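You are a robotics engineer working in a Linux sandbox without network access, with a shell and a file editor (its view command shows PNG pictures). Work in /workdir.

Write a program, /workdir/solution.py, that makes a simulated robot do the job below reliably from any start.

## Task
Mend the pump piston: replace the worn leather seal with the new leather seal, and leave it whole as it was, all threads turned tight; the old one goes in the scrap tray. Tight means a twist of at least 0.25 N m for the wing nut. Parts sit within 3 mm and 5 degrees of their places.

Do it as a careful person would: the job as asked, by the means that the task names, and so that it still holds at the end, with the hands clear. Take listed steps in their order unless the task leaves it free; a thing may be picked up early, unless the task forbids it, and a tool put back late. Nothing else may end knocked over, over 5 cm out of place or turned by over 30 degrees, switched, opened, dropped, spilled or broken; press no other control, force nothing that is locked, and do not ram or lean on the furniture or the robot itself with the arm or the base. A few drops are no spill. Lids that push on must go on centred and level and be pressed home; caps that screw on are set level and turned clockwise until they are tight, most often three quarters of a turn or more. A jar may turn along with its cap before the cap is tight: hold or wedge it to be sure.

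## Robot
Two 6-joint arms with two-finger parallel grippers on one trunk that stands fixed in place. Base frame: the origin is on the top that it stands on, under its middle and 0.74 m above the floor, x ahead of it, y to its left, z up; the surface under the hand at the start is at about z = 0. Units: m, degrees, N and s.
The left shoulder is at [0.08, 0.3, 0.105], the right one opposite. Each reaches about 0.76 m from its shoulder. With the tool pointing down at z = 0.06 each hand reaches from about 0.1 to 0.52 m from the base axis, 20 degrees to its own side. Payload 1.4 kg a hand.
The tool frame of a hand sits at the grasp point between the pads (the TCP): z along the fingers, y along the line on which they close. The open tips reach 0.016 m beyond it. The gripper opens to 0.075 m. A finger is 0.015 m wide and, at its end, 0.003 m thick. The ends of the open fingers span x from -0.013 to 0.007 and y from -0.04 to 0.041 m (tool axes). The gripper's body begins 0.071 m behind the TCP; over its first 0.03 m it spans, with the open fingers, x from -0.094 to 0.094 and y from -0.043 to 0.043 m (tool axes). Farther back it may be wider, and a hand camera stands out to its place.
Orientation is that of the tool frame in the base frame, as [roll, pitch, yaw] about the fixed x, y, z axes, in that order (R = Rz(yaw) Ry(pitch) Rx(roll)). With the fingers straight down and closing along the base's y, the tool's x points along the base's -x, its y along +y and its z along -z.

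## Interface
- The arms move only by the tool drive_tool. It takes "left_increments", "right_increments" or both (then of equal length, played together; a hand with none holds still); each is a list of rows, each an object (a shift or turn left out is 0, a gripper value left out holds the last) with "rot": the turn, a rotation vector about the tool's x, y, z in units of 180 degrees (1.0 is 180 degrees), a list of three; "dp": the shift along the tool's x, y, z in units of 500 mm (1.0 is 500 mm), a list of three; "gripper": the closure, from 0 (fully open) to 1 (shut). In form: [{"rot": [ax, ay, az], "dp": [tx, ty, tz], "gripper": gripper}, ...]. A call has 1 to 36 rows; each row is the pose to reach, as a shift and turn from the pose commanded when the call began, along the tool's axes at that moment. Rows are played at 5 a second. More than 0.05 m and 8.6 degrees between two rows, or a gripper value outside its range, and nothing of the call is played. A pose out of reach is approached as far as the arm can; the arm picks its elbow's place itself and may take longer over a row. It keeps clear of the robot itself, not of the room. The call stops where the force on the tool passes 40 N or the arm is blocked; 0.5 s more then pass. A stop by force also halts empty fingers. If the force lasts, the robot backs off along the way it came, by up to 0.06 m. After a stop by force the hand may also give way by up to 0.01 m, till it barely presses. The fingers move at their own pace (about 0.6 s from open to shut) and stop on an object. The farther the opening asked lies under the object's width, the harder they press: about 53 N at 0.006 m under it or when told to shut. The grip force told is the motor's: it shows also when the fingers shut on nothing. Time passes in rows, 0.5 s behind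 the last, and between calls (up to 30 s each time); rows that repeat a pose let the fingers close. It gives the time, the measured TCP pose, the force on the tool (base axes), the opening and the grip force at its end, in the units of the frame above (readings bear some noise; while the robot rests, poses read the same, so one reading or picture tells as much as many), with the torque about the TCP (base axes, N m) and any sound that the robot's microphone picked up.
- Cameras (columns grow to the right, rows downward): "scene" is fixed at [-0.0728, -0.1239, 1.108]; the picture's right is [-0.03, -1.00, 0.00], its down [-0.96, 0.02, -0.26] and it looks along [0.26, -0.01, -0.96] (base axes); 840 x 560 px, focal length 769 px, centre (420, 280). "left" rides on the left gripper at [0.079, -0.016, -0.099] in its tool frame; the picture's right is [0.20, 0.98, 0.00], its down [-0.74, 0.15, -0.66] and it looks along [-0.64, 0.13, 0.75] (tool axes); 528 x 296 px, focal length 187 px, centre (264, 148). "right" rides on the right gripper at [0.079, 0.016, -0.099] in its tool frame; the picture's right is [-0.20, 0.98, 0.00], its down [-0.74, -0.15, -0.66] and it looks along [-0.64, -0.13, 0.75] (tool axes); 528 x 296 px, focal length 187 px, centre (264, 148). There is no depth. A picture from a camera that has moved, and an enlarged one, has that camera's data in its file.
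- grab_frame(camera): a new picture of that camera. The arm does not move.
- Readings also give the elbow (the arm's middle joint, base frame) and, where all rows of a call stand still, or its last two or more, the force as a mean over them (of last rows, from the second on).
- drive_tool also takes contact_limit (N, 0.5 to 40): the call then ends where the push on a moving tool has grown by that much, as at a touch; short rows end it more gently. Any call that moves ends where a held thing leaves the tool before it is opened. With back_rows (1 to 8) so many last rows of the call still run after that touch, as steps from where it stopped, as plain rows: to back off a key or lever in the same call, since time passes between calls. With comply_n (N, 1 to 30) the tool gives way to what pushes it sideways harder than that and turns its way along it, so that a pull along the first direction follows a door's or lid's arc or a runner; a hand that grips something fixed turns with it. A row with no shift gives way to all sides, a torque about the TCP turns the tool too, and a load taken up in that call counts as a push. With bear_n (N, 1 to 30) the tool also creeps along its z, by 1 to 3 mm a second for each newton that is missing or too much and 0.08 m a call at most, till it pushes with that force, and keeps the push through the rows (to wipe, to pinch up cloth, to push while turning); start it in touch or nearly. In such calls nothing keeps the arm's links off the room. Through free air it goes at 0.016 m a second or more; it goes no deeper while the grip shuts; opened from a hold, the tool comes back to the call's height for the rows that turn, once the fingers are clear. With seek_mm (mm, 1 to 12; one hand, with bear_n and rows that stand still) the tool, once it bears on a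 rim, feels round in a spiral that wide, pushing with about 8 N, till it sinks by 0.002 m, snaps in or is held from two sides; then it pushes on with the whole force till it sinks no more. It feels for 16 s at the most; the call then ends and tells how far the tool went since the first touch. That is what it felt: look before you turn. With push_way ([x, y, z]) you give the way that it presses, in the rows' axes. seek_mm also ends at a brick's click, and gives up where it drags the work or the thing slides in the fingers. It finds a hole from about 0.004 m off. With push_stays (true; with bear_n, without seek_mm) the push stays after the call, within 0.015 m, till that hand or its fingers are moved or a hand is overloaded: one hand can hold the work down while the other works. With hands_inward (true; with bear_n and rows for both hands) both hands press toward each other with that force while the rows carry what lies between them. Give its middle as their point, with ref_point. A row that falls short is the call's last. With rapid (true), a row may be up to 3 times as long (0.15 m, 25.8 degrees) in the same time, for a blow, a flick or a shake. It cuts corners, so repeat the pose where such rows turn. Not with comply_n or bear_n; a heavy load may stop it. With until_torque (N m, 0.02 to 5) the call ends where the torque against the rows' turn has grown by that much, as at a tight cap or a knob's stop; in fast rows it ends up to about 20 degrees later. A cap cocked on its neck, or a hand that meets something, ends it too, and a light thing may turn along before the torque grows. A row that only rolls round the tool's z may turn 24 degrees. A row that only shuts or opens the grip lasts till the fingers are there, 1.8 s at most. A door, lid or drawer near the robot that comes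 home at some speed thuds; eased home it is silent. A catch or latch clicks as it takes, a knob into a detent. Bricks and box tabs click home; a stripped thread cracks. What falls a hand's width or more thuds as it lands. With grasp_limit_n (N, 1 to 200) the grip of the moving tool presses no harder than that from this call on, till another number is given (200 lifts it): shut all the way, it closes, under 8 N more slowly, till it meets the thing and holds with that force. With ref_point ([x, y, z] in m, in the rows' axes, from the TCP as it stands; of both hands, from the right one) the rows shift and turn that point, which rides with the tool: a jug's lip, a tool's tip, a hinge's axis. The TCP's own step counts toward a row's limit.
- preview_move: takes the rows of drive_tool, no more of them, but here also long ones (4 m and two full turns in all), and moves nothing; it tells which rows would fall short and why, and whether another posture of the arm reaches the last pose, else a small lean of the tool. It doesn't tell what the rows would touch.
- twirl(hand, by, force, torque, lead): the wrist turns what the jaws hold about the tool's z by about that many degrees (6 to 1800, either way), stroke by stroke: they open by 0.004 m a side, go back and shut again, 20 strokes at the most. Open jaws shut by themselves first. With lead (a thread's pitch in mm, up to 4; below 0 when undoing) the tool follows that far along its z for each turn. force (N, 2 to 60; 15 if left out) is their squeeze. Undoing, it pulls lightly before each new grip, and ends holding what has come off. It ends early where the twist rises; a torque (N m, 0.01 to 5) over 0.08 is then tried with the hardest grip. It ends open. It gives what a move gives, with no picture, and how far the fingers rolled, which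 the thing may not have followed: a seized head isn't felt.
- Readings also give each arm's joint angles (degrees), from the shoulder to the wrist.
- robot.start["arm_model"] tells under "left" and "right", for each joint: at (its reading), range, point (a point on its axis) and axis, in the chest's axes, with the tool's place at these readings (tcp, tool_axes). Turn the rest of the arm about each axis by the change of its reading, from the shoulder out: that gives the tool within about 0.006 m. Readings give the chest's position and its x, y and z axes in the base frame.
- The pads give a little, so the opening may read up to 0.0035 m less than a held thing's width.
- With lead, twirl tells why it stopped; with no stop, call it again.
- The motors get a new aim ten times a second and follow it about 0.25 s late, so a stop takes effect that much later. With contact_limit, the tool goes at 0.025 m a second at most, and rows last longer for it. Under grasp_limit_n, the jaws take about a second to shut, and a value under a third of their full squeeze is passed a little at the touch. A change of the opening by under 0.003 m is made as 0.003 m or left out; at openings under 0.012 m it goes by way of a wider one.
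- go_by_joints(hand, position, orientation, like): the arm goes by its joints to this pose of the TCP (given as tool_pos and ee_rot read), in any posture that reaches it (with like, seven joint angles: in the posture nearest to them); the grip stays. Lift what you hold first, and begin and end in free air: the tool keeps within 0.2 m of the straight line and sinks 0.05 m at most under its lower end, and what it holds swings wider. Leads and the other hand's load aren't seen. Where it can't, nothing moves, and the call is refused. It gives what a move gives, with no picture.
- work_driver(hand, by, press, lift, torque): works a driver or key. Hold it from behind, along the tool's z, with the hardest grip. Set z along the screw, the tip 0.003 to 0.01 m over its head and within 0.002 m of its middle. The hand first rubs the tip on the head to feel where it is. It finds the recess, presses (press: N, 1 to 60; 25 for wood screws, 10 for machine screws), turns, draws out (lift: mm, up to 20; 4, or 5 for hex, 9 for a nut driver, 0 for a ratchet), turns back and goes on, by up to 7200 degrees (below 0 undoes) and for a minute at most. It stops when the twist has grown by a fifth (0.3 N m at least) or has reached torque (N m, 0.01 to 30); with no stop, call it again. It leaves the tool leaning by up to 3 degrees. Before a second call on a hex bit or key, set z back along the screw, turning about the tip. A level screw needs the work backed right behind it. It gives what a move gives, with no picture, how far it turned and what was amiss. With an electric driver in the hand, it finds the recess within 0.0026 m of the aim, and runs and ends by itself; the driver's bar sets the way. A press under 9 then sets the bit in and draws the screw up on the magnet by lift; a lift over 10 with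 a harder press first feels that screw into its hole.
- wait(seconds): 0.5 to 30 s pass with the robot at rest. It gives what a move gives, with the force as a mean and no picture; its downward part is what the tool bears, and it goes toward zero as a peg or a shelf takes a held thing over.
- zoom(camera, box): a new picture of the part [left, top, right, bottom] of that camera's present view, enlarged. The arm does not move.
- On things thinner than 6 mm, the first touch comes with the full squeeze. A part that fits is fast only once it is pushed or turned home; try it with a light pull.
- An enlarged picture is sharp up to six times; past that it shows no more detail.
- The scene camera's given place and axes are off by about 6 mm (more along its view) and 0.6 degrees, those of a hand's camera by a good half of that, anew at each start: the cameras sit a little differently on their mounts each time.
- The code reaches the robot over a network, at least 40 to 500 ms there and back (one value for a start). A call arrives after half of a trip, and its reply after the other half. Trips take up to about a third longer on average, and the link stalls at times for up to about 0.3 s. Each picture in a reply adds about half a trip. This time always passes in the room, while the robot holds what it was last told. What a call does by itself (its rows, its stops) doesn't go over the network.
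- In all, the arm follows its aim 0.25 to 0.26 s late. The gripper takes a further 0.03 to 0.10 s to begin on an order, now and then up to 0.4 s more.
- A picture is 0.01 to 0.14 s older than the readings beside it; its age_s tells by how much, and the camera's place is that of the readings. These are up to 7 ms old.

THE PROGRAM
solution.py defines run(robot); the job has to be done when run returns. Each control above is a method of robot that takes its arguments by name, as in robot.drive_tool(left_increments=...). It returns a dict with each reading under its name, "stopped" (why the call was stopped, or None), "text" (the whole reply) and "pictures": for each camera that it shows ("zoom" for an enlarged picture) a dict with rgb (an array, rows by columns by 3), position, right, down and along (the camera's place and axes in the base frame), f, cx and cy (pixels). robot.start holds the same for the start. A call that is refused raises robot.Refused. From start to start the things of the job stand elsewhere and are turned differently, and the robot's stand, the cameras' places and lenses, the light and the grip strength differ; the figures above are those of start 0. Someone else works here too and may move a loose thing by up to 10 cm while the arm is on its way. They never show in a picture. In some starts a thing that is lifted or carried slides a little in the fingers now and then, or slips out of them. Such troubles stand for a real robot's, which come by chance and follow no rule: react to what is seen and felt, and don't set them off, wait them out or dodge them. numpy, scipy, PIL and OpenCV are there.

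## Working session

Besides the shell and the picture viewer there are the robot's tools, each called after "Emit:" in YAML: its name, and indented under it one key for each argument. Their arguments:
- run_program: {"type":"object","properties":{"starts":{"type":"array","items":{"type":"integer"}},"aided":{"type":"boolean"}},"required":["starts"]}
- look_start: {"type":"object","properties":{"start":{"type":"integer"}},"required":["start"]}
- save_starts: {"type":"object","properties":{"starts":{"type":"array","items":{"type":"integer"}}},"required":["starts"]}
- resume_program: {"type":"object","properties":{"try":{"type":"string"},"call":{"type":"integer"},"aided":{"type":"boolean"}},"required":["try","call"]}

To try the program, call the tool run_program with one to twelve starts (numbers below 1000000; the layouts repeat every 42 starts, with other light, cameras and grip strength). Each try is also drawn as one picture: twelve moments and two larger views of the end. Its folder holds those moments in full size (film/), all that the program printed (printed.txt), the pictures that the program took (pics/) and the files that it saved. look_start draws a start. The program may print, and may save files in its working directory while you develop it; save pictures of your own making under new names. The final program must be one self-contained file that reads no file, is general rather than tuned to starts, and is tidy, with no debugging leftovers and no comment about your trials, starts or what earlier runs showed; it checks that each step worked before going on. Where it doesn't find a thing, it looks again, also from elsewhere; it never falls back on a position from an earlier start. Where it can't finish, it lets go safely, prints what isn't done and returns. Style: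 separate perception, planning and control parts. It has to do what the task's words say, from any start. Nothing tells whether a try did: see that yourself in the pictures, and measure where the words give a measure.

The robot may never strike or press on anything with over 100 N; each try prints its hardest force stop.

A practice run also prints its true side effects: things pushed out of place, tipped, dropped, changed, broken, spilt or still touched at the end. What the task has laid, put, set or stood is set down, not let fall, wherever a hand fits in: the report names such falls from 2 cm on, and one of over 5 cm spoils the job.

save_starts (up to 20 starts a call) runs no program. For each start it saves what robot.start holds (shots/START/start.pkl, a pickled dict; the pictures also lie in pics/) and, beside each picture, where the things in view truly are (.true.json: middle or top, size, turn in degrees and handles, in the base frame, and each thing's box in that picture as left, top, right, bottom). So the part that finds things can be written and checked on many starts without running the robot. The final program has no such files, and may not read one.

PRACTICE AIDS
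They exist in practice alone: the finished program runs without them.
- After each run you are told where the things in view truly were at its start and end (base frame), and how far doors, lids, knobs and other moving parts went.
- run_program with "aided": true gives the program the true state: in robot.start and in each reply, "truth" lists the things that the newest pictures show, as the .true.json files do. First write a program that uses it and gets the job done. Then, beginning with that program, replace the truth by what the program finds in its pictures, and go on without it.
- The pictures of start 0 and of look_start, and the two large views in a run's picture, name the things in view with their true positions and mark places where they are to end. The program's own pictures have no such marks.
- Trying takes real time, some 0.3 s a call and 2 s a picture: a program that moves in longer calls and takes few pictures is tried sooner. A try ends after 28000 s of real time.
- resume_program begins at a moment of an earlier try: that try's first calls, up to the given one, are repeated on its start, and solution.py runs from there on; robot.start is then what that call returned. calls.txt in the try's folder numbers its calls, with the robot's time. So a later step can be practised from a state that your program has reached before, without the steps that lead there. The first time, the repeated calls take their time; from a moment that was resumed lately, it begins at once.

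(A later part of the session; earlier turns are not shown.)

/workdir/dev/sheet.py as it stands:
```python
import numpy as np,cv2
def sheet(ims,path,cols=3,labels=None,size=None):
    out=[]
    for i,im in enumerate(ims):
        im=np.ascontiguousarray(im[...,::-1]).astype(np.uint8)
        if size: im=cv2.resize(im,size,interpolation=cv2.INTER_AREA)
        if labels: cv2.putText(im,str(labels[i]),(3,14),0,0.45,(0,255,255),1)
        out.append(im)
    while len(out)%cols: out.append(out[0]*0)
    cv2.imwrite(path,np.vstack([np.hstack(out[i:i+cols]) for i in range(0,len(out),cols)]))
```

```bash
cd /workdir && cat src/60_planning.py src/70_control.py
```

```text
# ======================================================================== planning

JOINT_MARGIN = 2.5 * DEG
LINK_RADIUS = 40 * MM
LIFT_OFF = 8 * MM
HOVER = 55 * MM
NUT_PITCH = 10 * DEG
PITCHES = np.array([0, 8, 15, 22, 29, 35]) * DEG


class Bench:
    """What is known to stand where."""

    def __init__(self):
        self.poses = {}
        self.lost = set()
        self.views = []

    def rod(self, height=0.0):
        return self.poses[PISTON][:3, 3] + UP * height

    def stack(self):
        """The parts that are on the rod."""
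        return [thing for thing, pose in self.poses.items() if isinstance(thing, Part)
                and np.linalg.norm((pose[:3, 3] - self.rod())[:2]) < 10 * MM]

    def piston_shape(self, without=()):
        """The piston with the parts that are on it, in its own frame."""
        origin = inverse(self.poses[PISTON])
        return Group([PISTON.shape, *((part.shape, origin @ self.poses[part])
                                      for part in self.stack() if part not in without)])

    def stand(self, thing, pose):
        """Notes a thing as standing upright."""
        self.poses[thing] = frame(turn_z(heading(pose[:3, 0])), pose[:3, 3])

    def shape(self, without=()):
        return Group([(thing.shape, pose) for thing, pose in self.poses.items() if thing not in without])

    def is_bare(self, spot, radius):
        """Whether some view has shown nothing but table around a spot."""
        points = spot + rounds((0, 0), (radius / MM / 2, 0), (radius / MM, 0))
        return any(np.percentile(view.likeness(GREEN, points), 5) > 0.35 for view in self.views)


def arm_shape(arm):
    """An arm as it stands now."""
    _, points, _ = arm.chain.walk(arm.joints)
    links = [(Tube(0, 50, -40, np.linalg.norm(end - start) / MM + 40),
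              frame(turn_between(UP, end - start), start)) for start, end in zip(points[1:3], points[2:4])]
    return Group([*links, *((Block(corners), arm.pose) for corners in hand_blocks(OPEN))])


def fixtures(arms):
    """The camera's post and the arms' feet."""
    return Group([Tube(0, 60, 0, 400),
                  *((Tube(0, 60, 0, 150), frame(None, arm.chain.base * [1, 1, 0])) for arm in arms)])


def clearance(arm, path, obstacles, gap, load=None):
    """For each set of joint angles, how far the arm and its load stay from the obstacles."""
    points = hand_points(round(gap, 2))
    points = points if load is None else np.vstack([points, load])
    shares = np.linspace(0, 1, 6)[:, None]
    hands, links = [], []
    for joints in path:
        pivots = arm.chain.walk(joints + arm.model.errors[:6])[1]
        hands.append(apply(arm.model.pose(joints), points))
        links.append(np.vstack([pivots[2] + (pivots[1] - pivots[2]) * shares / 2,
                                pivots[2] + (pivots[3] - pivots[2]) * shares]))
    near_hand = obstacles.distance(np.vstack(hands)).reshape(len(path), -1).min(1)
    near_links = obstacles.distance(np.vstack(links)).reshape(len(path), -1).min(1)
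    return np.minimum(near_hand, near_links - LINK_RADIUS)


def ease(arm, poses, obstacles, gap, margin=4 * MM):
    """How easily the tool takes all of some poses: 1 at best, below 0 where it cannot."""
    path = [arm.model.joints(pose) for pose in poses]
    room = min(map(arm.chain.room, path)) - JOINT_MARGIN
    if room < 0:
        return -1.0
    spare = clearance(arm, path, obstacles, gap).min() - margin
    return min(room / (8 * DEG), spare / (20 * MM), 1.0)


def bearing(arm, position):
    return heading(position - arm.chain.base)


def tool_at(position, yaw, grip):
    return frame(turn_z(yaw), position) @ inverse(grip)


@dataclass
class Station:
    """A place where a part is taken or left, with the way straight up from it that has to be free.
    yaws are the only headings allowed, if the part is not round."""

    position: np.ndarray
    rise: float
    obstacles: Shape
    yaws: list = None


def best_yaw(arm, part, grip, station):
    """The easiest heading of the hand at a station, as (merit, yaw)."""
    ahead = bearing(arm, station.position)
    options = []
    for yaw in station.yaws or ahead + np.arange(-90, 91, 15) * DEG:
        poses = [tool_at(station.position + UP * height, yaw, grip) for height in (0, station.rise)]
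        merit = ease(arm, poses, station.obstacles, part.opening)
        options.append((merit * (1 - 0.2 * abs(wrap(yaw - ahead))) if merit > 0 else merit, yaw))
    return max(options)


def plan_carry(arm, part, source, goal, pitches=PITCHES):
    """The fingers' lean that serves best at both ends of a carry, as (merit, pitch)."""
    options = [(-1.0, 0.0)]
    for pitch in pitches:
        merit = min(best_yaw(arm, part, grip_of(part, pitch), station)[0] for station in (source, goal))
        options.append((merit * (1 - 1.2 * pitch) if merit > 0 else merit, pitch))
    return max(options)


def leaned(arm, pose, pivot, angle):
    """A pose tipped about a pivot, so that the fingers point farther out from the arm's base."""
    rotation = turn(np.cross(along(bearing(arm, pivot)), UP) * angle)
    return frame(rotation, pivot) @ shifted(pose, -pivot)


def turning_pose(arm, position, yaw, grip):
    """The tool's pose on the nut, leaning out just as far as the wrist's range demands."""
    upright = pose = tool_at(position, yaw, grip)
    lean = 0.0
    for _ in range(4):
        joints = arm.model.joints(pose)
        excess = 5 * DEG if joints is None else joints[3] - arm.chain.limits[3, 1] + JOINT_MARGIN
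        lean = np.clip(lean + excess / 1.1, 0, 14 * DEG)
        pose = leaned(arm, upright, position + UP * WING_TIPS, lean)
    return pose


def strain_at_nut(arm, rod):
    """How far the hand has to lean for half turns of the nut; infinite where it cannot make them."""
    grip = grip_of(NUT, NUT_PITCH)
    poses = [turning_pose(arm, rod + UP * ROD_TOP, bearing(arm, rod) + swing, grip)
             for swing in np.linspace(-90, 90, 7) * DEG]
    if min(arm.chain.room(arm.model.joints(pose)) for pose in poses) < JOINT_MARGIN / 2:
        return np.inf
    return max(angle_between((pose @ grip)[:3, 2], UP) for pose in poses)


def viewpoint(arm, target, aside, distance, obstacles, margin=25 * MM):
    """The steepest safe pose from which the hand's camera sees a target clear of the fingers."""
    rotation = turn_z(bearing(arm, target) + aside) @ DOWNWARD
    sight = unit([-0.38, -arm.mount[1, 3] / distance, 1.0]) * distance
    upright = frame(rotation, target - rotation @ (arm.mount[:3, 3] + sight))
    for lean in np.arange(0, 50, 5) * DEG:
        pose = leaned(arm, upright, target, lean)
        if pose[2, 3] > 50 * MM and ease(arm, [pose], obstacles, OPEN, margin) > 0:
            return pose
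    return None


def joint_line(start, end):
    """Steps of joint angles from start to end, at a pace that suits a row each."""
    longest = np.abs((end - start) * [1.3, 1.3, 1.1, 1, 1, 1]).max()
    return list(np.linspace(start, end, int(np.ceil(longest / (7 * DEG))) + 1)[1:])


def plan_transit(arm, goal, obstacles, gap, load=None):
    """A path of joint angles to the goal's, raised at the shoulder no more than it takes."""
    start = arm.joints
    obstacles = Group([obstacles, box((-2000, 2000), (-2000, 2000), (-500, 0))])
    ends = clearance(arm, [start, goal], obstacles, gap, load)
    wanted = 25 * MM if len(arm.model.sightings) < 3 else 14 * MM
    lifts = sorted(itertools.product((0, 5, 10, 17, 26, 38), repeat=2), key=sum)
    best = (-np.inf, None)
    for first, last in lifts:
        corners = [start, start - np.eye(6)[1] * first * DEG, goal - np.eye(6)[1] * last * DEG, goal]
        path = [row for a, b in zip(corners, corners[1:]) for row in joint_line(a, b)] or [goal]
        tips = np.array([arm.model.pose(joints)[:3, 3] for joints in [start, *path]])
        allowed = [end - 2 * MM + 0.15 * np.linalg.norm(tips[1:] - tip, axis=1)
                   for end, tip in zip(ends, tips[[0, -1]])]
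        spare = (clearance(arm, path, obstacles, gap, load) - np.minimum(np.minimum(*allowed), wanted)).min()
        if spare >= 0:
            return path
        best = max(best, (spare, path), key=lambda option: option[0])
    return best[1] if best[0] > -wanted / 2 else None


def parking_spots(bench, arm, part):
    """Bare places near the rod where a part can wait, the handiest first."""
    steps = np.arange(-0.26, 0.261, 0.02)
    spots = np.array(list(itertools.product(steps, steps, [0.0]))) + bench.rod() * [1, 1, 0]
    spots = spots[bench.shape(without=[part]).distance(spots + UP * 8 * MM) > part.radius + 40 * MM]
    out = np.linalg.norm((spots - arm.chain.base)[:, :2], axis=1)
    cost = np.linalg.norm(spots - bench.rod(), axis=1) + 1.5 * np.maximum(np.abs(out - 0.31) - 0.05, 0)
    return (spot for spot in spots[np.argsort(cost)] if bench.is_bare(spot, part.radius + 20 * MM))


def tray_stations(bench, arm, obstacles):
    """Places on the tray's floor for the worn seal, from the middle toward the arm."""
    tray = bench.poses[TRAY]
    walls = Group([obstacles, (TRAY_WALLS, tray)])
    toward = np.clip(tray[:3, :3].T @ -along(bearing(arm, tray[:3, 3])) * 25, [-10, -18, 0], [10, 18, 0]) * MM
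    return [Station(apply(tray, toward * share + UP * TRAY_FLOOR), 40 * MM, walls) for share in (0, 0.5, 1)]


# ======================================================================== control

class Setback(Exception):
    """A step did not work out."""


def by_way(way):
    """Indexes a table that has a row for each way of turning and a column for each joint."""
    return (way > 0).astype(int), np.arange(6)


class Arm:
    """One arm. Its joints are soft and stick, so commands lead the motion by the friction."""

    FRICTION = np.array([[0.4, 1.15, 1.2, 1.15, 1.15, 1.0], [0.4, 0.85, 0.85, 1.15, 1.15, 1.0]]) * DEG
    FINE_JOINTS = [1, 3, 4]

    def __init__(self, robot, side):
        self.robot, self.side = robot, side
        self.chain = Chain(robot.start, side)
        self.model = Calibration(self.chain)
        self.readings = robot.start
        self.camera = Camera(robot, side)
        self.mount = inverse(self.read_pose()) @ self.camera.whole.pose
        self.command = None
        self.lead = self.FRICTION.copy()
        self.breakaway = np.full((2, 6), 1.7 * DEG)
        self.part = self.grip = None

    def reading(self, name):
        return self.readings[f"{self.side}_{name}"]

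    def read_pose(self):
        rotation = Rotation.from_euler("xyz", self.reading("ee_rot"), degrees=True).as_matrix()
        return frame(rotation, self.reading("tool_pos"))

    @property
    def joints(self):
        joints = self.chain.joints(self.read_pose())
        return np.radians(self.reading("joint angles"))[Chain.JOINTS] if joints is None else joints

    @property
    def pose(self):
        return self.model.pose(self.joints)

    @property
    def gap(self):
        return self.reading("finger_gap")

    def solve(self, pose):
        joints = self.model.joints(pose)
        if self.chain.room(joints) < 0:
            raise Setback(f"a pose is out of the {self.side} arm's reach")
        return joints

    def within_range(self, joints):
        return np.clip(joints, self.chain.limits[:, 0] + 0.8 * DEG, self.chain.limits[:, 1] - 0.8 * DEG)

    def relax(self):
        """Aims the arm at where it stands: it stops pressing, and its aim is known."""
        joints = self.within_range(self.joints)
        pose = self.chain.pose(joints)
        angles = Rotation.from_matrix(pose[:3, :3]).as_euler("xyz", degrees=True)
        self.readings = self.robot.go_by_joints(hand=self.side, position=pose[:3, 3].tolist(),
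                                                orientation=angles.tolist())
        self.command = joints

    def rows_between(self, start, end, rapid):
        """Joint angles from start to end, in as few rows as the robot accepts."""
        change = difference(self.chain.pose(end), self.chain.pose(start)) / (3 if rapid else 1)
        size = max(np.linalg.norm(change[:3]) / (45 * MM), np.linalg.norm(change[3:]) / (8.3 * DEG))
        return list(np.linspace(start, end, int(size) + 2)[1:])

    def play(self, aims, gap=None, **options):
        """Commands joint angles row by row. Gives the reason if the robot stopped short."""
        if self.command is None:
            self.relax()
        aims = [self.command, *map(self.within_range, aims)]
        aims = [row for start, end in zip(aims, aims[1:])
                for row in self.rows_between(start, end, options.get("rapid"))]
        closure = {} if gap is None else {"gripper": float(np.clip(1 - gap / OPEN, 0, 1))}
        while aims:
            origin, rows = inverse(self.chain.pose(self.command)), []
            while aims and len(rows) < 36:
                step = origin @ self.chain.pose(aims[0])
                rotation = rotvec_of(step[:3, :3]) / np.pi
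                if np.linalg.norm(rotation) > 0.9:
                    break
                rows.append({"dp": (step[:3, 3] / 0.5).tolist(), "rot": rotation.tolist(), **closure})
                self.command = aims.pop(0)
            self.readings = self.robot.drive_tool(**{f"{self.side}_increments": rows}, **options)
            stopped = self.readings["stopped"]
            if stopped or "out of reach" in self.readings["text"]:
                self.command = None
                return stopped or "out of reach"
        return None

    def glide(self, path, free=True, **options):
        """Follows a path of joint angles. A move through free air also teaches the friction."""
        anchor, way, run, aims = self.joints, np.zeros(6), np.zeros(6), []
        for joints in path:
            step = np.where(np.abs(joints - anchor) > 0.2 * DEG, joints - anchor, 0.0)
            run = np.where(step * run < 0, step, run + step)
            anchor, way = anchor + step, np.sign(run)
            aims.append(joints + way * self.lead[by_way(way)])
        stopped = self.play([*aims, aims[-1], path[-1]], **options)
        if free and not stopped:
            shortfall = (path[-1] - self.joints) * way * (np.abs(run) > 1.5 * DEG)
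            self.lead[by_way(way)] += 0.4 * shortfall
            self.lead = np.clip(self.lead, 0.4 * self.FRICTION, 1.6 * self.FRICTION)
        return stopped

    def straight(self, pose, step=12 * MM):
        """The joint angles along a straight line to a pose."""
        start = self.pose
        change = difference(pose, start)
        count = int(max(np.linalg.norm(change[:3]) / step, np.linalg.norm(change[3:]) / (5 * DEG))) + 1
        return [self.solve(displaced(start, change * (i + 1) / count)) for i in range(count)]

    def trim(self, point, target, tolerance):
        """Nudges a point of the tool frame onto a target, by pulses that just unstick the joints."""
        fine = self.FINE_JOINTS
        for _ in range(8):
            before, pose = self.joints, self.pose
            miss = target - apply(pose, point)
            if np.linalg.norm(miss * [1, 1, 0.5]) < tolerance:
                return True
            jacobian = self.chain.jacobian(before + self.model.errors[:6])
            levers = (jacobian[:3].T + np.cross(jacobian[3:].T, pose[:3, :3] @ point))[fine]
            need = np.zeros(6)
            need[fine] = np.linalg.solve(levers.T, miss)
            need[fine] *= np.linalg.norm(levers * need[fine, None] * [1, 1, 0.5], axis=1) > tolerance / 2
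            need = np.clip(need, -0.8 * DEG, 0.8 * DEG)
            way = np.sign(need)
            side = by_way(way)
            if self.play([before + way * self.breakaway[side] + 1.5 * need, before + need / 2]):
                return False
            shortfall = (need - (self.joints - before)) * way
            self.breakaway[side] = np.clip(self.breakaway[side] + 1.3 * shortfall, 0.9 * DEG, 3 * DEG)
        return False

    def sink(self, depth):
        """Goes down, or up, by the shoulder alone; the other joints stay stuck and so hold the aim."""
        start = self.joints
        rate = self.chain.jacobian(start)[2, 1]
        return self.glide(np.linspace(start, start - np.eye(6)[1] * depth / rate, 3)[1:], free=False)

    def set_gap(self, gap, **options):
        if self.command is None:
            self.relax()
        return self.play([self.command] * 2, gap=gap, **options)

    @property
    def load_pose(self):
        return self.pose @ self.grip

    def load_points(self):
        """Points around the held part, in the tool frame."""
        if self.part is None:
            return None
        radius = self.part.radius / MM
        return apply(self.grip, rounds((radius, 0), (radius / 2, 0), (radius, 15)))

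    def cover(self):
        """What of the hand and its load stands in its camera's way."""
        load = [(self.part.shape, self.load_pose)] if self.part else []
        return Group([(fingers_shape(self.gap), self.pose), *load])

    def picture(self, points=None):
        """A view from the hand's camera, enlarged onto some points if they are given."""
        return self.camera.picture(self.pose @ self.mount, points)
```

```bash
cd /workdir && cat src/80_skills.py src/90_job.py dev/harness.py dev/lib.py dev/data.py
```

```text
# ======================================================================== skills

class Hand:
    """What one arm can do at the bench, with its camera to guide it."""

    STOWED = np.array([80, -28, 105, 74, 90, 0]) * DEG
    CALIBRATION_VIEWS = [(0, 270), (45, 250), (85, 220), (-85, 220), (-45, 240), (0, 220),
                         (25, 290), (-25, 290), (65, 200), (-65, 200)]

    def __init__(self, arm, other, bench):
        self.arm, self.other, self.bench = arm, other, bench
        self.stowed = self.knows_fingers = False

    # ---- moving

    def obstacles(self, without=()):
        return Group([self.bench.shape(without), fixtures([self.arm, self.other]), arm_shape(self.other)])

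    def check(self, stopped):
        """Raises a setback if a move was cut short or the held part is gone."""
        arm = self.arm
        if arm.part and not self.holds(arm.part):
            part, self.bench.poses[arm.part] = arm.part, arm.load_pose
            arm.part = None
            self.bench.lost.add(part)
            raise Setback(f"the {part.name} left the fingers")
        if stopped:
            raise Setback(f"the {arm.side} arm stopped: {stopped}")

    def holds(self, part):
        return -7 * MM < self.arm.gap - part.width < 3 * MM and self.arm.reading("grasp_force") > 3

    def travel(self, goal, gap=OPEN):
        """Goes around whatever is in the way to a pose, or to a set of joint angles."""
        arm = self.arm
        goal = arm.solve(goal) if goal.ndim == 2 else goal
        path = plan_transit(arm, goal, self.obstacles(), arm.gap if arm.part else gap, arm.load_points())
        if path is None:
            raise Setback(f"the {arm.side} arm finds no free way")
        self.stowed = False
        self.check(arm.glide(path, gap=None if arm.part else gap))

    def slide(self, pose, step=12 * MM, free=False):
        self.check(self.arm.glide(self.arm.straight(pose, step), free))

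    def stow(self):
        """Draws the arm in above everything on the bench and swings it out to its side."""
        arm = self.arm
        if self.stowed:
            return
        folded = np.r_[arm.joints[0], self.STOWED[1:]]
        aside = np.r_[self.STOWED[0] * np.sign(arm.chain.base[1] * arm.chain.axes[0, 2]), self.STOWED[1:]]
        if arm.model.sightings:
            self.travel(aside)
        else:
            raised = arm.joints - np.eye(6)[1] * 15 * DEG
            corners = [arm.joints, raised, folded, aside]
            self.check(arm.glide([row for a, b in zip(corners, corners[1:]) for row in joint_line(a, b)]))
        self.stowed = True

    def view_from_above(self, target, distance, asides=(0, 30, -30, 60, -60)):
        for aside in asides:
            pose = viewpoint(self.arm, target, aside * DEG, distance, self.obstacles())
            if pose is not None:
                self.travel(pose)
                return True
        return False

    # ---- looking

    def calibrate(self):
        """Learns the arm's errors from views of the piston with the wrist turned in many ways."""
        arm = self.arm
        for aside, distance in self.CALIBRATION_VIEWS:
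            if len(arm.model.sightings) >= 6 and self.knows_fingers:
                break
            if not self.view_from_above(self.bench.rod(60 * MM), distance * MM, [aside]):
                continue
            rough = len(arm.model.sightings) < 3
            view = arm.picture() if rough or not self.knows_fingers else self.piston_picture()
            if not self.knows_fingers:
                fingers = sight_fingers(view, arm.pose, arm.gap)
                if fingers.support < 0.75:
                    continue
                arm.mount, self.knows_fingers = inverse(fingers.pose) @ view.pose, True
                view.pose = arm.pose @ arm.mount
            self.see_rod(view, rough=rough)
        if len(arm.model.sightings) < 3:
            raise Setback(f"the {arm.side} hand cannot make out the piston")

    def piston_picture(self):
        return self.arm.picture(apply(self.bench.poses[PISTON], lattice((-55, 55), (-75, 75), (0, 150))))

    def see_rod(self, view, without=(), rough=False):
        """Where the rod's foot is for this arm as it stands, or None. Good views teach the arm."""
        arm, piston = self.arm, self.bench.poses[PISTON]
        fit = sight_piston(view, self.bench.piston_shape(without), piston, arm.cover(), rough)
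        if fit.support < 0.5:
            return None
        top = frame(None, UP * ROD_TOP)
        seen = inverse(arm.pose) @ fit.pose @ top
        if fit.seen > 0.7 and not any(np.abs(arm.joints - known).max() < 3 * DEG for known, *_ in arm.model.sightings):
            arm.model.learn(arm.joints, seen, piston @ top)
            view.pose = arm.pose @ arm.mount
        return (arm.pose @ seen)[:3, 3] - UP * ROD_TOP

    def see_on_rod(self, part, heights, yaws=(0.0,)):
        """The rod's foot and the pose of a part on the rod, which is None if it does not show."""
        view = self.piston_picture()
        foot = self.see_rod(view, without=[part])
        if foot is None:
            raise Setback("the piston does not show")
        below = (self.bench.piston_shape(without=[part]), shifted(self.bench.poses[PISTON], foot - self.bench.rod()))
        fit = sight_on_rod(view, part, foot, heights, yaws, Group([self.arm.cover(), below]))
        if fit.support < part.least_support:
            return foot, None
        self.bench.stand(part, shifted(fit.pose, self.bench.rod(fit.pose[2, 3] - foot[2]) - fit.pose[:3, 3]))
        return foot, fit.pose

    def see_held(self, view=None):
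        """Measures how the part lies in the fingers."""
        arm = self.arm
        view = view or arm.picture(around(arm.load_pose, 40, -10, 30))
        fit = sight_held(view, arm.part, arm.load_pose, arm.pose, Group([(fingers_shape(arm.gap), arm.pose)]))
        if fit.support < arm.part.least_support:
            raise Setback(f"the {arm.part.name} does not show in the fingers")
        arm.grip = inverse(arm.pose) @ fit.pose

    def see_on_table(self, thing):
        """Looks for a thing where it should be, then all around. Tells whether it showed."""
        arm, expected = self.arm, self.bench.poses[thing]
        cover = Group([arm.cover(), self.bench.shape(without=[thing, LEAFLET, TRAY])])
        frames = [(None, 0.16)] if thing is TRAY else [(around(expected, 50, 0, 30), 0.03), (None, 0.16)]
        for points, radius in frames:
            found = candidates(arm.picture(points), thing, expected[:3, 3] * [1, 1, 0], radius, cover)
            if found and found[0][0] > 0.3:
                self.bench.stand(thing, found[0][1].pose)
                return True
        return False

    # ---- taking and leaving

    def station_of(self, part):
        """Where a part is to be taken from."""
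        pose = self.bench.poses[part]
        yaws = [heading(pose[:3, 0]) + half for half in (0, np.pi)] if part.symmetry else None
        if part in self.bench.stack():
            return self.rod_station(part)
        return Station(pose[:3, 3], 30 * MM, self.obstacles(without=[part]), yaws)

    def rod_station(self, part):
        return Station(self.bench.rod(part.seat), ROD_TOP + LIFT_OFF - part.seat,
                       self.obstacles(without=[part, PISTON, *self.bench.stack()]))

    def heading_at(self, part, grip, station):
        merit, yaw = best_yaw(self.arm, part, grip, station)
        if merit < 0:
            raise Setback(f"the {self.arm.side} hand has no room for the {part.name}")
        return yaw

    def backed_off(self, pose):
        """A pose behind another along the fingers, as far back as the arm reaches."""
        poses = [shifted(pose, -pose[:3, 2] * back) for back in np.linspace(HOVER, 0, 12)]
        return next((p for p in poses if self.arm.chain.room(self.arm.model.joints(p)) > JOINT_MARGIN), pose)

    def close_on(self, part, position, yaw, grip):
        """Goes in along the fingers, and grips a part that stands at a position."""
        arm = self.arm
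        target = tool_at(position, yaw, grip)
        self.slide(shifted(target, UP * 2 * MM), free=True)
        arm.trim(grip[:3, 3], position, 0.9 * MM)
        stopped = arm.set_gap(0.0, grasp_limit_n=part.squeeze)
        if stopped or not self.holds(part):
            arm.set_gap(part.opening)
            self.slide(self.backed_off(target))
            self.bench.lost.add(part)
            raise Setback(f"the fingers missed the {part.name}")
        grip = inverse(arm.pose) @ frame(turn_z(yaw), position)
        arm.part, arm.grip = part, shifted(grip, [0, -grip[1, 3], 0])
        del self.bench.poses[part]

    def take(self, part, pitch):
        """Takes a part off the rod or off the table, and lifts it clear."""
        grip = grip_of(part, pitch)
        for _ in range(4):
            station = self.station_of(part)
            yaw = self.heading_at(part, grip, station)
            self.travel(self.backed_off(tool_at(station.position, yaw, grip)), part.opening)
            if part in self.bench.stack():
                break
            if not self.see_on_table(part):
                self.bench.lost.add(part)
                raise Setback(f"the {part.name} is not where it was")
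            before, station = station, self.station_of(part)
            if part.symmetry:
                yaw += wrap(station.yaws[0] - yaw, np.pi)
            if np.linalg.norm(station.position - before.position) < 12 * MM:
                break
        self.close_on(part, station.position, yaw, grip)
        self.slide(shifted(self.arm.pose, UP * station.rise))

    def let_go(self):
        arm = self.arm
        part, arm.part = arm.part, None
        self.bench.stand(part, arm.load_pose)
        self.check(arm.set_gap(part.opening))
        self.slide(self.backed_off(arm.pose))

    def set_down(self, station):
        """Stands the held part on the table or on the tray's floor."""
        arm, part = self.arm, self.arm.part
        yaw = self.heading_at(part, arm.grip, station)
        self.travel(tool_at(station.position + UP * station.rise, yaw, arm.grip))
        self.slide(tool_at(station.position - UP * 2.5 * MM, yaw, arm.grip), step=8 * MM)
        if arm.load_pose[2, 3] - station.position[2] > 9 * MM:
            self.slide(shifted(arm.pose, UP * station.rise))
            raise Setback(f"something is in the way of the {part.name}")
        self.let_go()

    # ---- the rod

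    def line_up(self, yaw):
        """Brings the held part's hole just over the rod's end. Gives the rod's foot."""
        arm = self.arm
        for _ in range(6):
            view = self.piston_picture()
            foot = self.see_rod(view)
            if foot is None:
                raise Setback("the piston does not show")
            self.see_held(view)
            target = foot + UP * (ROD_TOP + 3 * MM)
            miss, tilt = target - arm.load_pose[:3, 3], angle_between(arm.load_pose[:3, 2], UP)
            if np.linalg.norm(miss[:2]) < 0.5 * MM and abs(miss[2]) < 2 * MM and tilt < 2 * DEG:
                break
            if np.linalg.norm(miss) > 3 * MM or tilt > 1.5 * DEG:
                self.slide(tool_at(target + UP * MM, yaw, arm.grip), free=True)
            arm.trim(arm.grip[:3, 3], target, 0.35 * MM)
        return foot

    def start_on_rod(self, yaw, depth):
        """Gets the held part's hole onto the rod's end, by some depth. Gives the rod's foot."""
        arm, part = self.arm, self.arm.part
        self.travel(tool_at(self.bench.rod(ROD_TOP + LIFT_OFF), yaw, arm.grip))
        for _ in range(4):
            foot = self.line_up(yaw)
            self.check(arm.sink(arm.load_pose[2, 3] - foot[2] - ROD_TOP + depth + 2 * MM))
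            view = self.piston_picture()
            foot = self.see_rod(view)
            if foot is None:
                raise Setback("the piston does not show")
            self.see_held(view)
            offset = arm.load_pose[:3, 3] - foot
            if offset[2] < ROD_TOP - 2 * MM and np.linalg.norm(offset[:2]) < 2 * MM:
                return foot
            self.slide(shifted(arm.pose, UP * LIFT_OFF))
        raise Setback(f"the {part.name} does not go onto the rod")

    def put_on_rod(self):
        """Slides the held part down the rod to its seat, and sees that it lies there."""
        arm, part = self.arm, self.arm.part
        yaw = self.heading_at(part, arm.grip, self.rod_station(part))
        foot = self.start_on_rod(yaw, 5 * MM)
        self.slide(tool_at(foot + UP * (part.seat - 2.5 * MM), yaw, arm.grip), step=6 * MM)
        self.let_go()
        foot, pose = self.see_on_rod(part, part.seat + np.array([0, 4, 8]) * MM)
        if pose is None or abs(pose[2, 3] - foot[2] - part.seat) > 2 * MM:
            self.bench.lost.add(part)
            raise Setback(f"the {part.name} is not on its seat")

    # ---- the nut

    def swing(self, position, start, end, grip, step):
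        """The joint angles that turn the hand about the rod from one heading to another."""
        yaws = np.linspace(start, end, int(abs(end - start) / step) + 2)[1:]
        return [self.arm.solve(turning_pose(self.arm, position, yaw, grip)) for yaw in yaws]

    def reach_for_nut(self, grip):
        """Brings the open fingers beside the wings. Gives the nut's place and the hand's heading."""
        arm = self.arm
        middle = bearing(arm, self.bench.rod())
        if not self.view_from_above(self.bench.rod(70 * MM), 190 * MM):
            raise Setback("the nut cannot be looked at")
        heights = NUT.seat + np.array([0, 3, 6, 9]) * MM
        foot, pose = self.see_on_rod(NUT, heights, np.arange(0, 180, 10) * DEG)
        if pose is None:
            self.bench.lost.add(NUT)
            raise Setback("the wing nut does not show on the rod")
        position = np.r_[foot[:2], pose[2, 3]]
        yaw = middle + wrap(heading(pose[:3, 0]) - middle, np.pi)
        self.travel(self.backed_off(turning_pose(arm, position, yaw, grip)))
        self.slide(turning_pose(arm, position, yaw, grip), free=True)
        return position, yaw

    def grip_nut(self, position, yaw, grip):
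        arm = self.arm
        wings = apply(grip, UP * WING_TIPS)
        arm.trim(wings, position + UP * WING_TIPS, 1.8 * MM)
        if arm.set_gap(0.0, grasp_limit_n=NUT.squeeze) or not self.holds(NUT):
            arm.set_gap(OPEN)
            raise Setback("the fingers missed the nut's wings")

    def go_round(self, position, yaw, to, grip):
        """Lets go of the nut and turns the open hand back for another stroke."""
        arm = self.arm
        self.check(arm.play([arm.joints]) or arm.set_gap(OPEN))
        self.check(arm.glide(self.swing(position, yaw, to, grip, 21 * DEG), rapid=True))

    def unscrew(self):
        """Turns the nut off by half turns, pulling lightly after each, and lifts it clear."""
        arm, grip = self.arm, grip_of(NUT, NUT_PITCH)
        position, yaw = self.reach_for_nut(grip)
        end = bearing(arm, position) + np.pi / 2
        for stroke in range(40):
            self.grip_nut(position, yaw, grip)
            held = inverse(arm.pose) @ frame(turn_z(yaw), position)
            position = position + UP * THREAD_LEAD * (end - yaw) / (2 * np.pi)
            path = self.swing(position, yaw, end, grip, 21 * DEG if stroke else 6 * DEG)
            self.check(arm.glide(path, free=False, rapid=bool(stroke)))
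            rest = arm.pose[2, 3]
            self.check(arm.sink(-6 * MM))
            if arm.pose[2, 3] - rest > 3.5 * MM:
                arm.part, arm.grip = NUT, shifted(grip, (held[:3, 3] - grip[:3, 3]) * [1, 0, 1])
                del self.bench.poses[NUT]
                clear = np.r_[position[:2], self.bench.rod(ROD_TOP + LIFT_OFF)[2]]
                self.slide(turning_pose(arm, clear, end, arm.grip))
                return
            yaw = end - np.pi
            self.go_round(position, end, yaw, grip)
        raise Setback("the wing nut does not come off")

    def start_nut(self):
        """Sets the held nut on the rod's end and gives it its first turn."""
        arm = self.arm
        middle = bearing(arm, self.bench.rod())
        foot = self.start_on_rod(middle + 30 * DEG, 4 * MM)
        position = np.r_[foot[:2], arm.load_pose[2, 3] - 3 * MM]
        self.check(arm.glide(self.swing(position, middle + 30 * DEG, middle - np.pi / 2, arm.grip, 6 * DEG), free=False))
        arm.part = None
        self.bench.stand(NUT, arm.load_pose)
        self.check(arm.play([arm.joints]) or arm.set_gap(OPEN))
        self.slide(self.backed_off(arm.pose))


# ======================================================================== the job

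class Job:
    def __init__(self, robot):
        self.bench = Bench()
        self.scene = Camera(robot, "scene")
        left, right = Arm(robot, "left"), Arm(robot, "right")
        self.hands = [Hand(left, right, self.bench), Hand(right, left, self.bench)]
        self.fitter = None

    def survey(self):
        bench, best = self.bench, {}
        for hand in self.hands:
            hand.stow()
        bench.views = [self.scene.whole, self.scene.picture(self.scene.whole.pose)]
        for view, thing in itertools.product(bench.views, (PISTON, NEW_SEAL, TRAY, LEAFLET)):
            for score, fit in candidates(view, thing, np.array([0.3, 0.0, 0.0]), 0.62)[:1]:
                if score > best.get(thing, 0.1):
                    best[thing] = score
                    bench.stand(thing, shifted(fit.pose, -UP * fit.pose[2, 3]))
        self.stack_up()
        view = self.scene.picture(self.scene.whole.pose, around(bench.poses[PISTON], 90, 0, 140))
        fit = match(view, bench.piston_shape(), turned(bench.poses[PISTON], range(-20, 21, 5)),
                    np.r_[20 * MM, 20 * MM, 0.1 * MM, 0.01 * DEG, 0.01 * DEG, 15 * DEG], reach=30 * MM)
        if fit.support > 0.4:
            bench.stand(PISTON, fit.pose)
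            self.stack_up()
        self.fitter = min(self.hands, key=lambda hand: (strain_at_nut(hand.arm, bench.rod()),
                                                        np.linalg.norm(hand.arm.chain.base - bench.rod())))

    def stack_up(self):
        for part in (WORN_SEAL, FOLLOWER, SPACER, NUT):
            self.bench.poses[part] = shifted(self.bench.poses[PISTON], UP * part.seat)

    def call(self, hand):
        """Gives a hand the bench to itself, ready for fine work."""
        for other in self.hands:
            if other is not hand:
                other.stow()
        if not hand.arm.model.sightings:
            hand.calibrate()
        return hand

    def parking_station(self, hand, part, grip):
        for spot in itertools.islice(parking_spots(self.bench, hand.arm, part), 25):
            station = Station(spot, 30 * MM, hand.obstacles(without=[part]))
            if best_yaw(hand.arm, part, grip, station)[0] > 0.7:
                return station
        raise Setback(f"there is no room to put the {part.name} aside")

    def put_aside(self, part):
        hand = self.call(self.fitter)
        if part is NUT:
            hand.unscrew()
        else:
            station = hand.station_of(part)
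            hand.take(part, plan_carry(hand.arm, part, station, station)[1])
        hand.see_held()
        hand.set_down(self.parking_station(hand, part, hand.arm.grip))
        if not hand.see_on_table(part):
            raise Setback(f"the {part.name} does not show where it was put")

    def choose(self, part, goals_of):
        options = []
        for hand in self.hands:
            source = hand.station_of(part)
            for goal in goals_of(hand):
                merit, pitch = plan_carry(hand.arm, part, source, goal)
                options.append((merit * (1 if hand.arm.model.sightings else 0.3), pitch, hand))
        merit, pitch, hand = max(options, key=lambda option: option[0])
        if merit <= 0:
            raise Setback(f"no hand can carry the {part.name}")
        return hand, pitch

    def scrap(self, part):
        goals = lambda hand: tray_stations(self.bench, hand.arm, hand.obstacles(without=[part, TRAY]))
        hand, pitch = self.choose(part, goals)
        self.call(hand).take(part, pitch)
        hand.see_held()
        if not (hand.view_from_above(self.bench.poses[TRAY][:3, 3], 220 * MM) and hand.see_on_table(TRAY)):
            raise Setback("the tray does not show")
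        hand.set_down(max(goals(hand), key=lambda goal: best_yaw(hand.arm, part, hand.arm.grip, goal)))
        hand.arm.picture()

    def fit(self, part):
        hand, pitch = self.choose(part, lambda hand: [hand.rod_station(part)])
        self.call(hand).take(part, pitch)
        hand.see_held()
        hand.put_on_rod()

    def screw_on(self):
        hand = self.call(self.fitter)
        hand.take(NUT, NUT_PITCH)
        hand.see_held()
        hand.start_nut()
        hand.reach_for_nut(grip_of(NUT, NUT_PITCH))


def run(robot):
    job = Job(robot)
    job.survey()
    for part in (NUT, SPACER, FOLLOWER):
        job.put_aside(part)
    job.scrap(WORN_SEAL)
    for part in (NEW_SEAL, FOLLOWER, SPACER):
        job.fit(part)
    job.screw_on()


# ---- development harness
import pickle as _pk, time as _time, os as _os
np.set_printoptions(precision=2, suppress=True, linewidth=200)
_LOG = open('log.txt', 'w'); _S = dict(clock=0, calls=0, pic=0, depth=0, fits=[], job=None)
def log(*a): print('%5.1f #%-3d' % (_S['clock'], _S['calls']) + '  ' * _S['depth'], *a, file=_LOG, flush=True)
class _Spy:
    def __init__(s, r): s.r = r; s.start = r.start; s.Refused = r.Refused
    def __getattr__(s, n):
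        f = getattr(s.r, n)
        def g(**k):
            r = f(**k); _S['calls'] += 1; _S['clock'] = r.get('clock', _S['clock'])
            x = [l for l in r['text'].split('\n') if l and not l.startswith(('clock', 'left_', 'right_', 'chest ', 'left joints allow', 'right joints allow'))]
            if n in ('drive_tool', 'go_by_joints', 'wait') and (x or r['stopped']): log('!!', n, r['stopped'], ' | '.join(x)[:400])
            return r
        return g
def _name(shape):
    for t in (PISTON, TRAY, LEAFLET, NEW_SEAL, FOLLOWER, SPACER, NUT):
        if t.shape is shape: return t.name.split()[-1]
    return 'stack' if isinstance(shape, Group) and shape.members[0][0] is PISTON.shape else 'fingers'
_match = match
def match(view, shape, guesses, spread, cover=Shape(), *a, **k):
    m = _match(view, shape, guesses, spread, cover, *a, **k)
    if not hasattr(view, 'tag'): view.tag = _S['calls']; view.im = cv2.resize(view.rgb, None, fx=2, fy=2)[..., ::-1].copy()
    col = (255, 255, 0) if m.support > 0.4 else (0, 0, 255)
    for u in view.project(edges_in_sight(view, shape, m.pose, cover)[0]) * 2: cv2.circle(view.im, tuple(int(x) for x in np.round((u - 0.5) * 16)), 13, col, -1, cv2.LINE_AA, 4)
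    cv2.imwrite('fit%03d.jpg' % view.tag, view.im)
    g = min(guesses, key=lambda g: np.linalg.norm(difference(m.pose, g) * [1, 1, 1, .03, .03, .03]))
    log('match', _name(shape), 'pic', view.tag, 'sup %.2f seen %.2f' % (m.support, m.seen), 'at', (m.pose[:3, 3] * 1e3).round(1), 'd', (difference(m.pose, g) * ([1e3] * 3 + [57.3] * 3)).round(1))
    _S['fits'].append(dict(tag=view.tag, name=_name(shape), pose=m.pose, cam=view.pose, f=view.focal, c=view.centre, support=m.support, tools=[(h.arm.side, h.arm.pose, h.arm.gap) for h in _S['job'].hands] if _S['job'] else None))
    return m
def _fmt(x):
    if isinstance(x, Thing): return x.name
    if isinstance(x, Hand): return x.arm.side
    if isinstance(x, Station): return 'St%s' % (x.position * 1e3).round(0)
    if isinstance(x, np.ndarray): return str(((x[:3, 3] if x.ndim == 2 else x) * 1e3).round(1))
    if isinstance(x, (tuple, list)): return '(' + ' '.join(map(_fmt, x[:4])) + ')'
    if isinstance(x, float): return '%.3f' % x
    return str(x) if isinstance(x, (int, str, bool, type(None), np.bool_)) else '.'
def _trace(cls, names, after=None):
    for n in names:
        if not hasattr(cls, n): continue
        def wrap_(f, n=n):
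            def g(self, *a, **k):
                if after is None: log(n, *map(_fmt, a))
                _S['depth'] += 1; c0 = _S['calls']
                try: r = f(self, *a, **k)
                except Setback as e:
                    _S['depth'] -= 1
                    if not getattr(e, 'told', 0): e.told = 1; log('SETBACK in', n, e)
                    raise
                _S['depth'] -= 1
                if after: log(n, after(self, r, *a, **k), 'calls', _S['calls'] - c0)
                elif r is not None: log('->', _fmt(r))
                return r
            return g
        setattr(cls, n, wrap_(getattr(cls, n)))
_ft = lambda s: 'F%s Tz %.2f gap %.1f/%.0f' % (np.round(s.reading('force')), s.reading('ft_torque')[2], s.gap * 1e3, s.reading('grasp_force'))
_trace(Arm, ['glide'], lambda s, r, path, *a, **k: '%s n%d err %s q %s at %s %s' % (s.side[0], len(path), (difference(s.pose, s.model.pose(path[-1]))[:3] * 1e3).round(1), ((s.joints - path[-1]) / DEG).round(1), (s.pose[:3, 3] * 1e3).round(0), _ft(s)))
_trace(Arm, ['trim'], lambda s, r, p, t, tol: '%s err %s' % (r, ((apply(s.pose, p) - t) * 1e3).round(1)))
_trace(Arm, ['set_gap'], lambda s, r, *a, **k: _ft(s))
_trace(Hand, ['see_held'], lambda s, r, *a, **k: 'grip %s tilt %.1f' % ((s.arm.grip[:3, 3] * 1e3).round(1), angle_between(s.arm.load_pose[:3, 2], UP) / DEG))
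_trace(Hand, [n for n in vars(Hand) if not n.startswith('_') and callable(getattr(Hand, n)) and n not in ('see_held', 'obstacles', 'check', 'holds', 'travel', 'slide', 'piston_picture', 'station_of', 'rod_station', 'backed_off', 'swing', 'view_from_above', 'see_rod', 'grip_nut', 'go_round', 'heading_at')])
_trace(Job, [n for n in vars(Job) if not n.startswith('_') and n not in ('stack_up', 'call')])
_init = Job.__init__
def _new(self, robot): _init(self, robot); _S['job'] = self
Job.__init__ = _new
_run = run
def run(robot):
    t = _time.time()
    try: _run(_Spy(robot))
    finally:
        _pk.dump(_S['fits'], open('fits.pkl', 'wb')); log('end; real %.0f cpu %.0f' % (_time.time() - t, _time.process_time()))
        for h in _S['job'].hands: log(h.arm.side, 'errors', h.arm.model.errors / h.arm.model.SPREAD, 'lead', (h.arm.lead / DEG).ravel(), 'break', (h.arm.breakaway / DEG)[:, [1, 3, 4]].ravel())
import glob
from data import *
for _f in sorted(glob.glob('/workdir/src/*.py')): exec(compile(open(_f).read(),_f,'exec'))
def draw(v,X,col=(0,255,255),im=None,k=1,r=10):
    im=cv2.resize(v.rgb,None,fx=k,fy=k,interpolation=cv2.INTER_CUBIC) if im is None else im
    for u in v.project(X)*k:
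        if np.abs(u).max()<5e3: cv2.circle(im,tuple(int(x) for x in np.round((u-0.5)*16)),r,col,-1,cv2.LINE_AA,4)
    return im
def drawshape(v,shape,pose,cover=Shape(),col=(0,255,255),im=None,k=1,r=10): return draw(v,edges_in_sight(v,shape,pose,cover)[0],col,im,k,r)
def tpose(t): return frame(turn_z(np.radians(t['yaw']+90)),t['centre'][:2]+[t['foot_top_z'][0]])
def crop(v,im,P,h,k=1):
    c=(v.project(np.array(P,float))*k).astype(int); im=np.pad(im,((2*h,2*h),(2*h,2*h),(0,0))); c=np.clip(c,-h,np.array(im.shape[1::-1])-3*h)
    return im[c[1]+h:c[1]+3*h,c[0]+h:c[0]+3*h]
import sys,glob,json,pickle,os
sys.path.insert(0,'/workdir/dev')
import numpy as np,cv2
from sheet import sheet
np.set_printoptions(precision=2,suppress=True,linewidth=170)
STARTS=[s for s in range(40) if s!=28]
def load(s):
    st=pickle.load(open(f'/workdir/shots/{s}/start.pkl','rb')); T={}
    for f in glob.glob(f'/workdir/shots/{s}/pics/*.true.json'):
        d=json.load(open(f)); d=d if isinstance(d,list) else d.get('things',d)
        for t in d:
            if 'centre' in t: T[t['name']]=t
    return st,T
def pic(path):
    p=json.load(open(path+'.json')); p['rgb']=cv2.imread(path+'.png')[...,::-1].copy(); return p
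```

Emit:
run_program:
  starts: [10]

```text
start 10: the program crashed; ended at 174 s after 97 calls; force stops 0; side effects: pp nut is still touched; picture: runs/013_start10/film.png
truly, at the start (base frame, m): piston body middle [0.31, 0.07, 0.059], turned -90.0 degrees; new leather seal middle [0.335, 0.187, 0.009], turned 5.0 degrees; follower middle [0.31, 0.07, 0.089], turned -90.0 degrees; spacer middle [0.31, 0.07, 0.108], turned -90.0 degrees; wing nut middle [0.31, 0.07, 0.126], turned -90.0 degrees; worn leather seal middle [0.31, 0.07, 0.081], turned -90.0 degrees; scrap tray top [0.34, -0.2, 0.004], turned -90.0 degrees; scrap tray middle [0.34, -0.2, 0.015], turned -90.0 degrees; pump barrel middle [0.64, -0.43, 0.108], turned -90.0 degrees; leaflet middle [0.591, 0.039, 0.133], turned -109.0 degrees; tallow tin middle [0.68, 0.49, 0.023], turned -80.0 degrees; bench oiler middle [0.67, 0.61, 0.086], turned -60.0 degrees
truly, at the end (base frame, m): piston body middle [0.31, 0.07, 0.059], turned -90.0 degrees; new leather seal middle [0.335, 0.187, 0.009], turned 5.0 degrees; follower middle [0.31, 0.07, 0.089], turned -90.0 degrees; spacer middle [0.31, 0.07, 0.108], turned -90.0 degrees; wing nut middle [0.31, 0.07, 0.132], turned -73.0 degrees; worn leather seal middle [0.31, 0.07, 0.081], turned -90.0 degrees; scrap tray top [0.34, -0.2, 0.004], turned -90.0 degrees; leaflet middle [0.591, 0.039, 0.133], turned -109.0 degrees; scrap tray middle [0.34, -0.2, 0.015], turned -90.0 degrees
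Traceback (most recent call last):
  File "solution.py", line 1709, in run
    try: _run(_Spy(robot))
         ~~~~^^^^^^^^^^^^^
  File "solution.py", line 1633, in run
    job.put_aside(part)
    ~~~~~~~~~~~~~^^^^^^
  File "solution.py", line 1685, in g
    try: r = f(self, *a, **k)
             ~^^^^^^^^^^^^^^^
  File "solution.py", line 1584, in put_aside
    hand.unscrew()
    ~~~~~~~~~~~~^^
  File "solution.py", line 1685, in g
    try: r = f(self, *a, **k)
             ~^^^^^^^^^^^^^^^
  File "solution.py", line 1505, in unscrew
    self.check(arm.glide(path, free=False, rapid=bool(stroke)))
    ~~~~~~~~~~^^^^^^^^^^^^^^^^^^^^^^^^^^^^^^^^^^^^^^^^^^^^^^^^^
  File "solution.py", line 1215, in check
    raise Setback(f"the {arm.side} arm stopped: {stopped}")
<run_path>.Setback: the left arm stopped: stopped in row 2 (left hand): the held thing left the tool; the commanded pose is now the measured one
```

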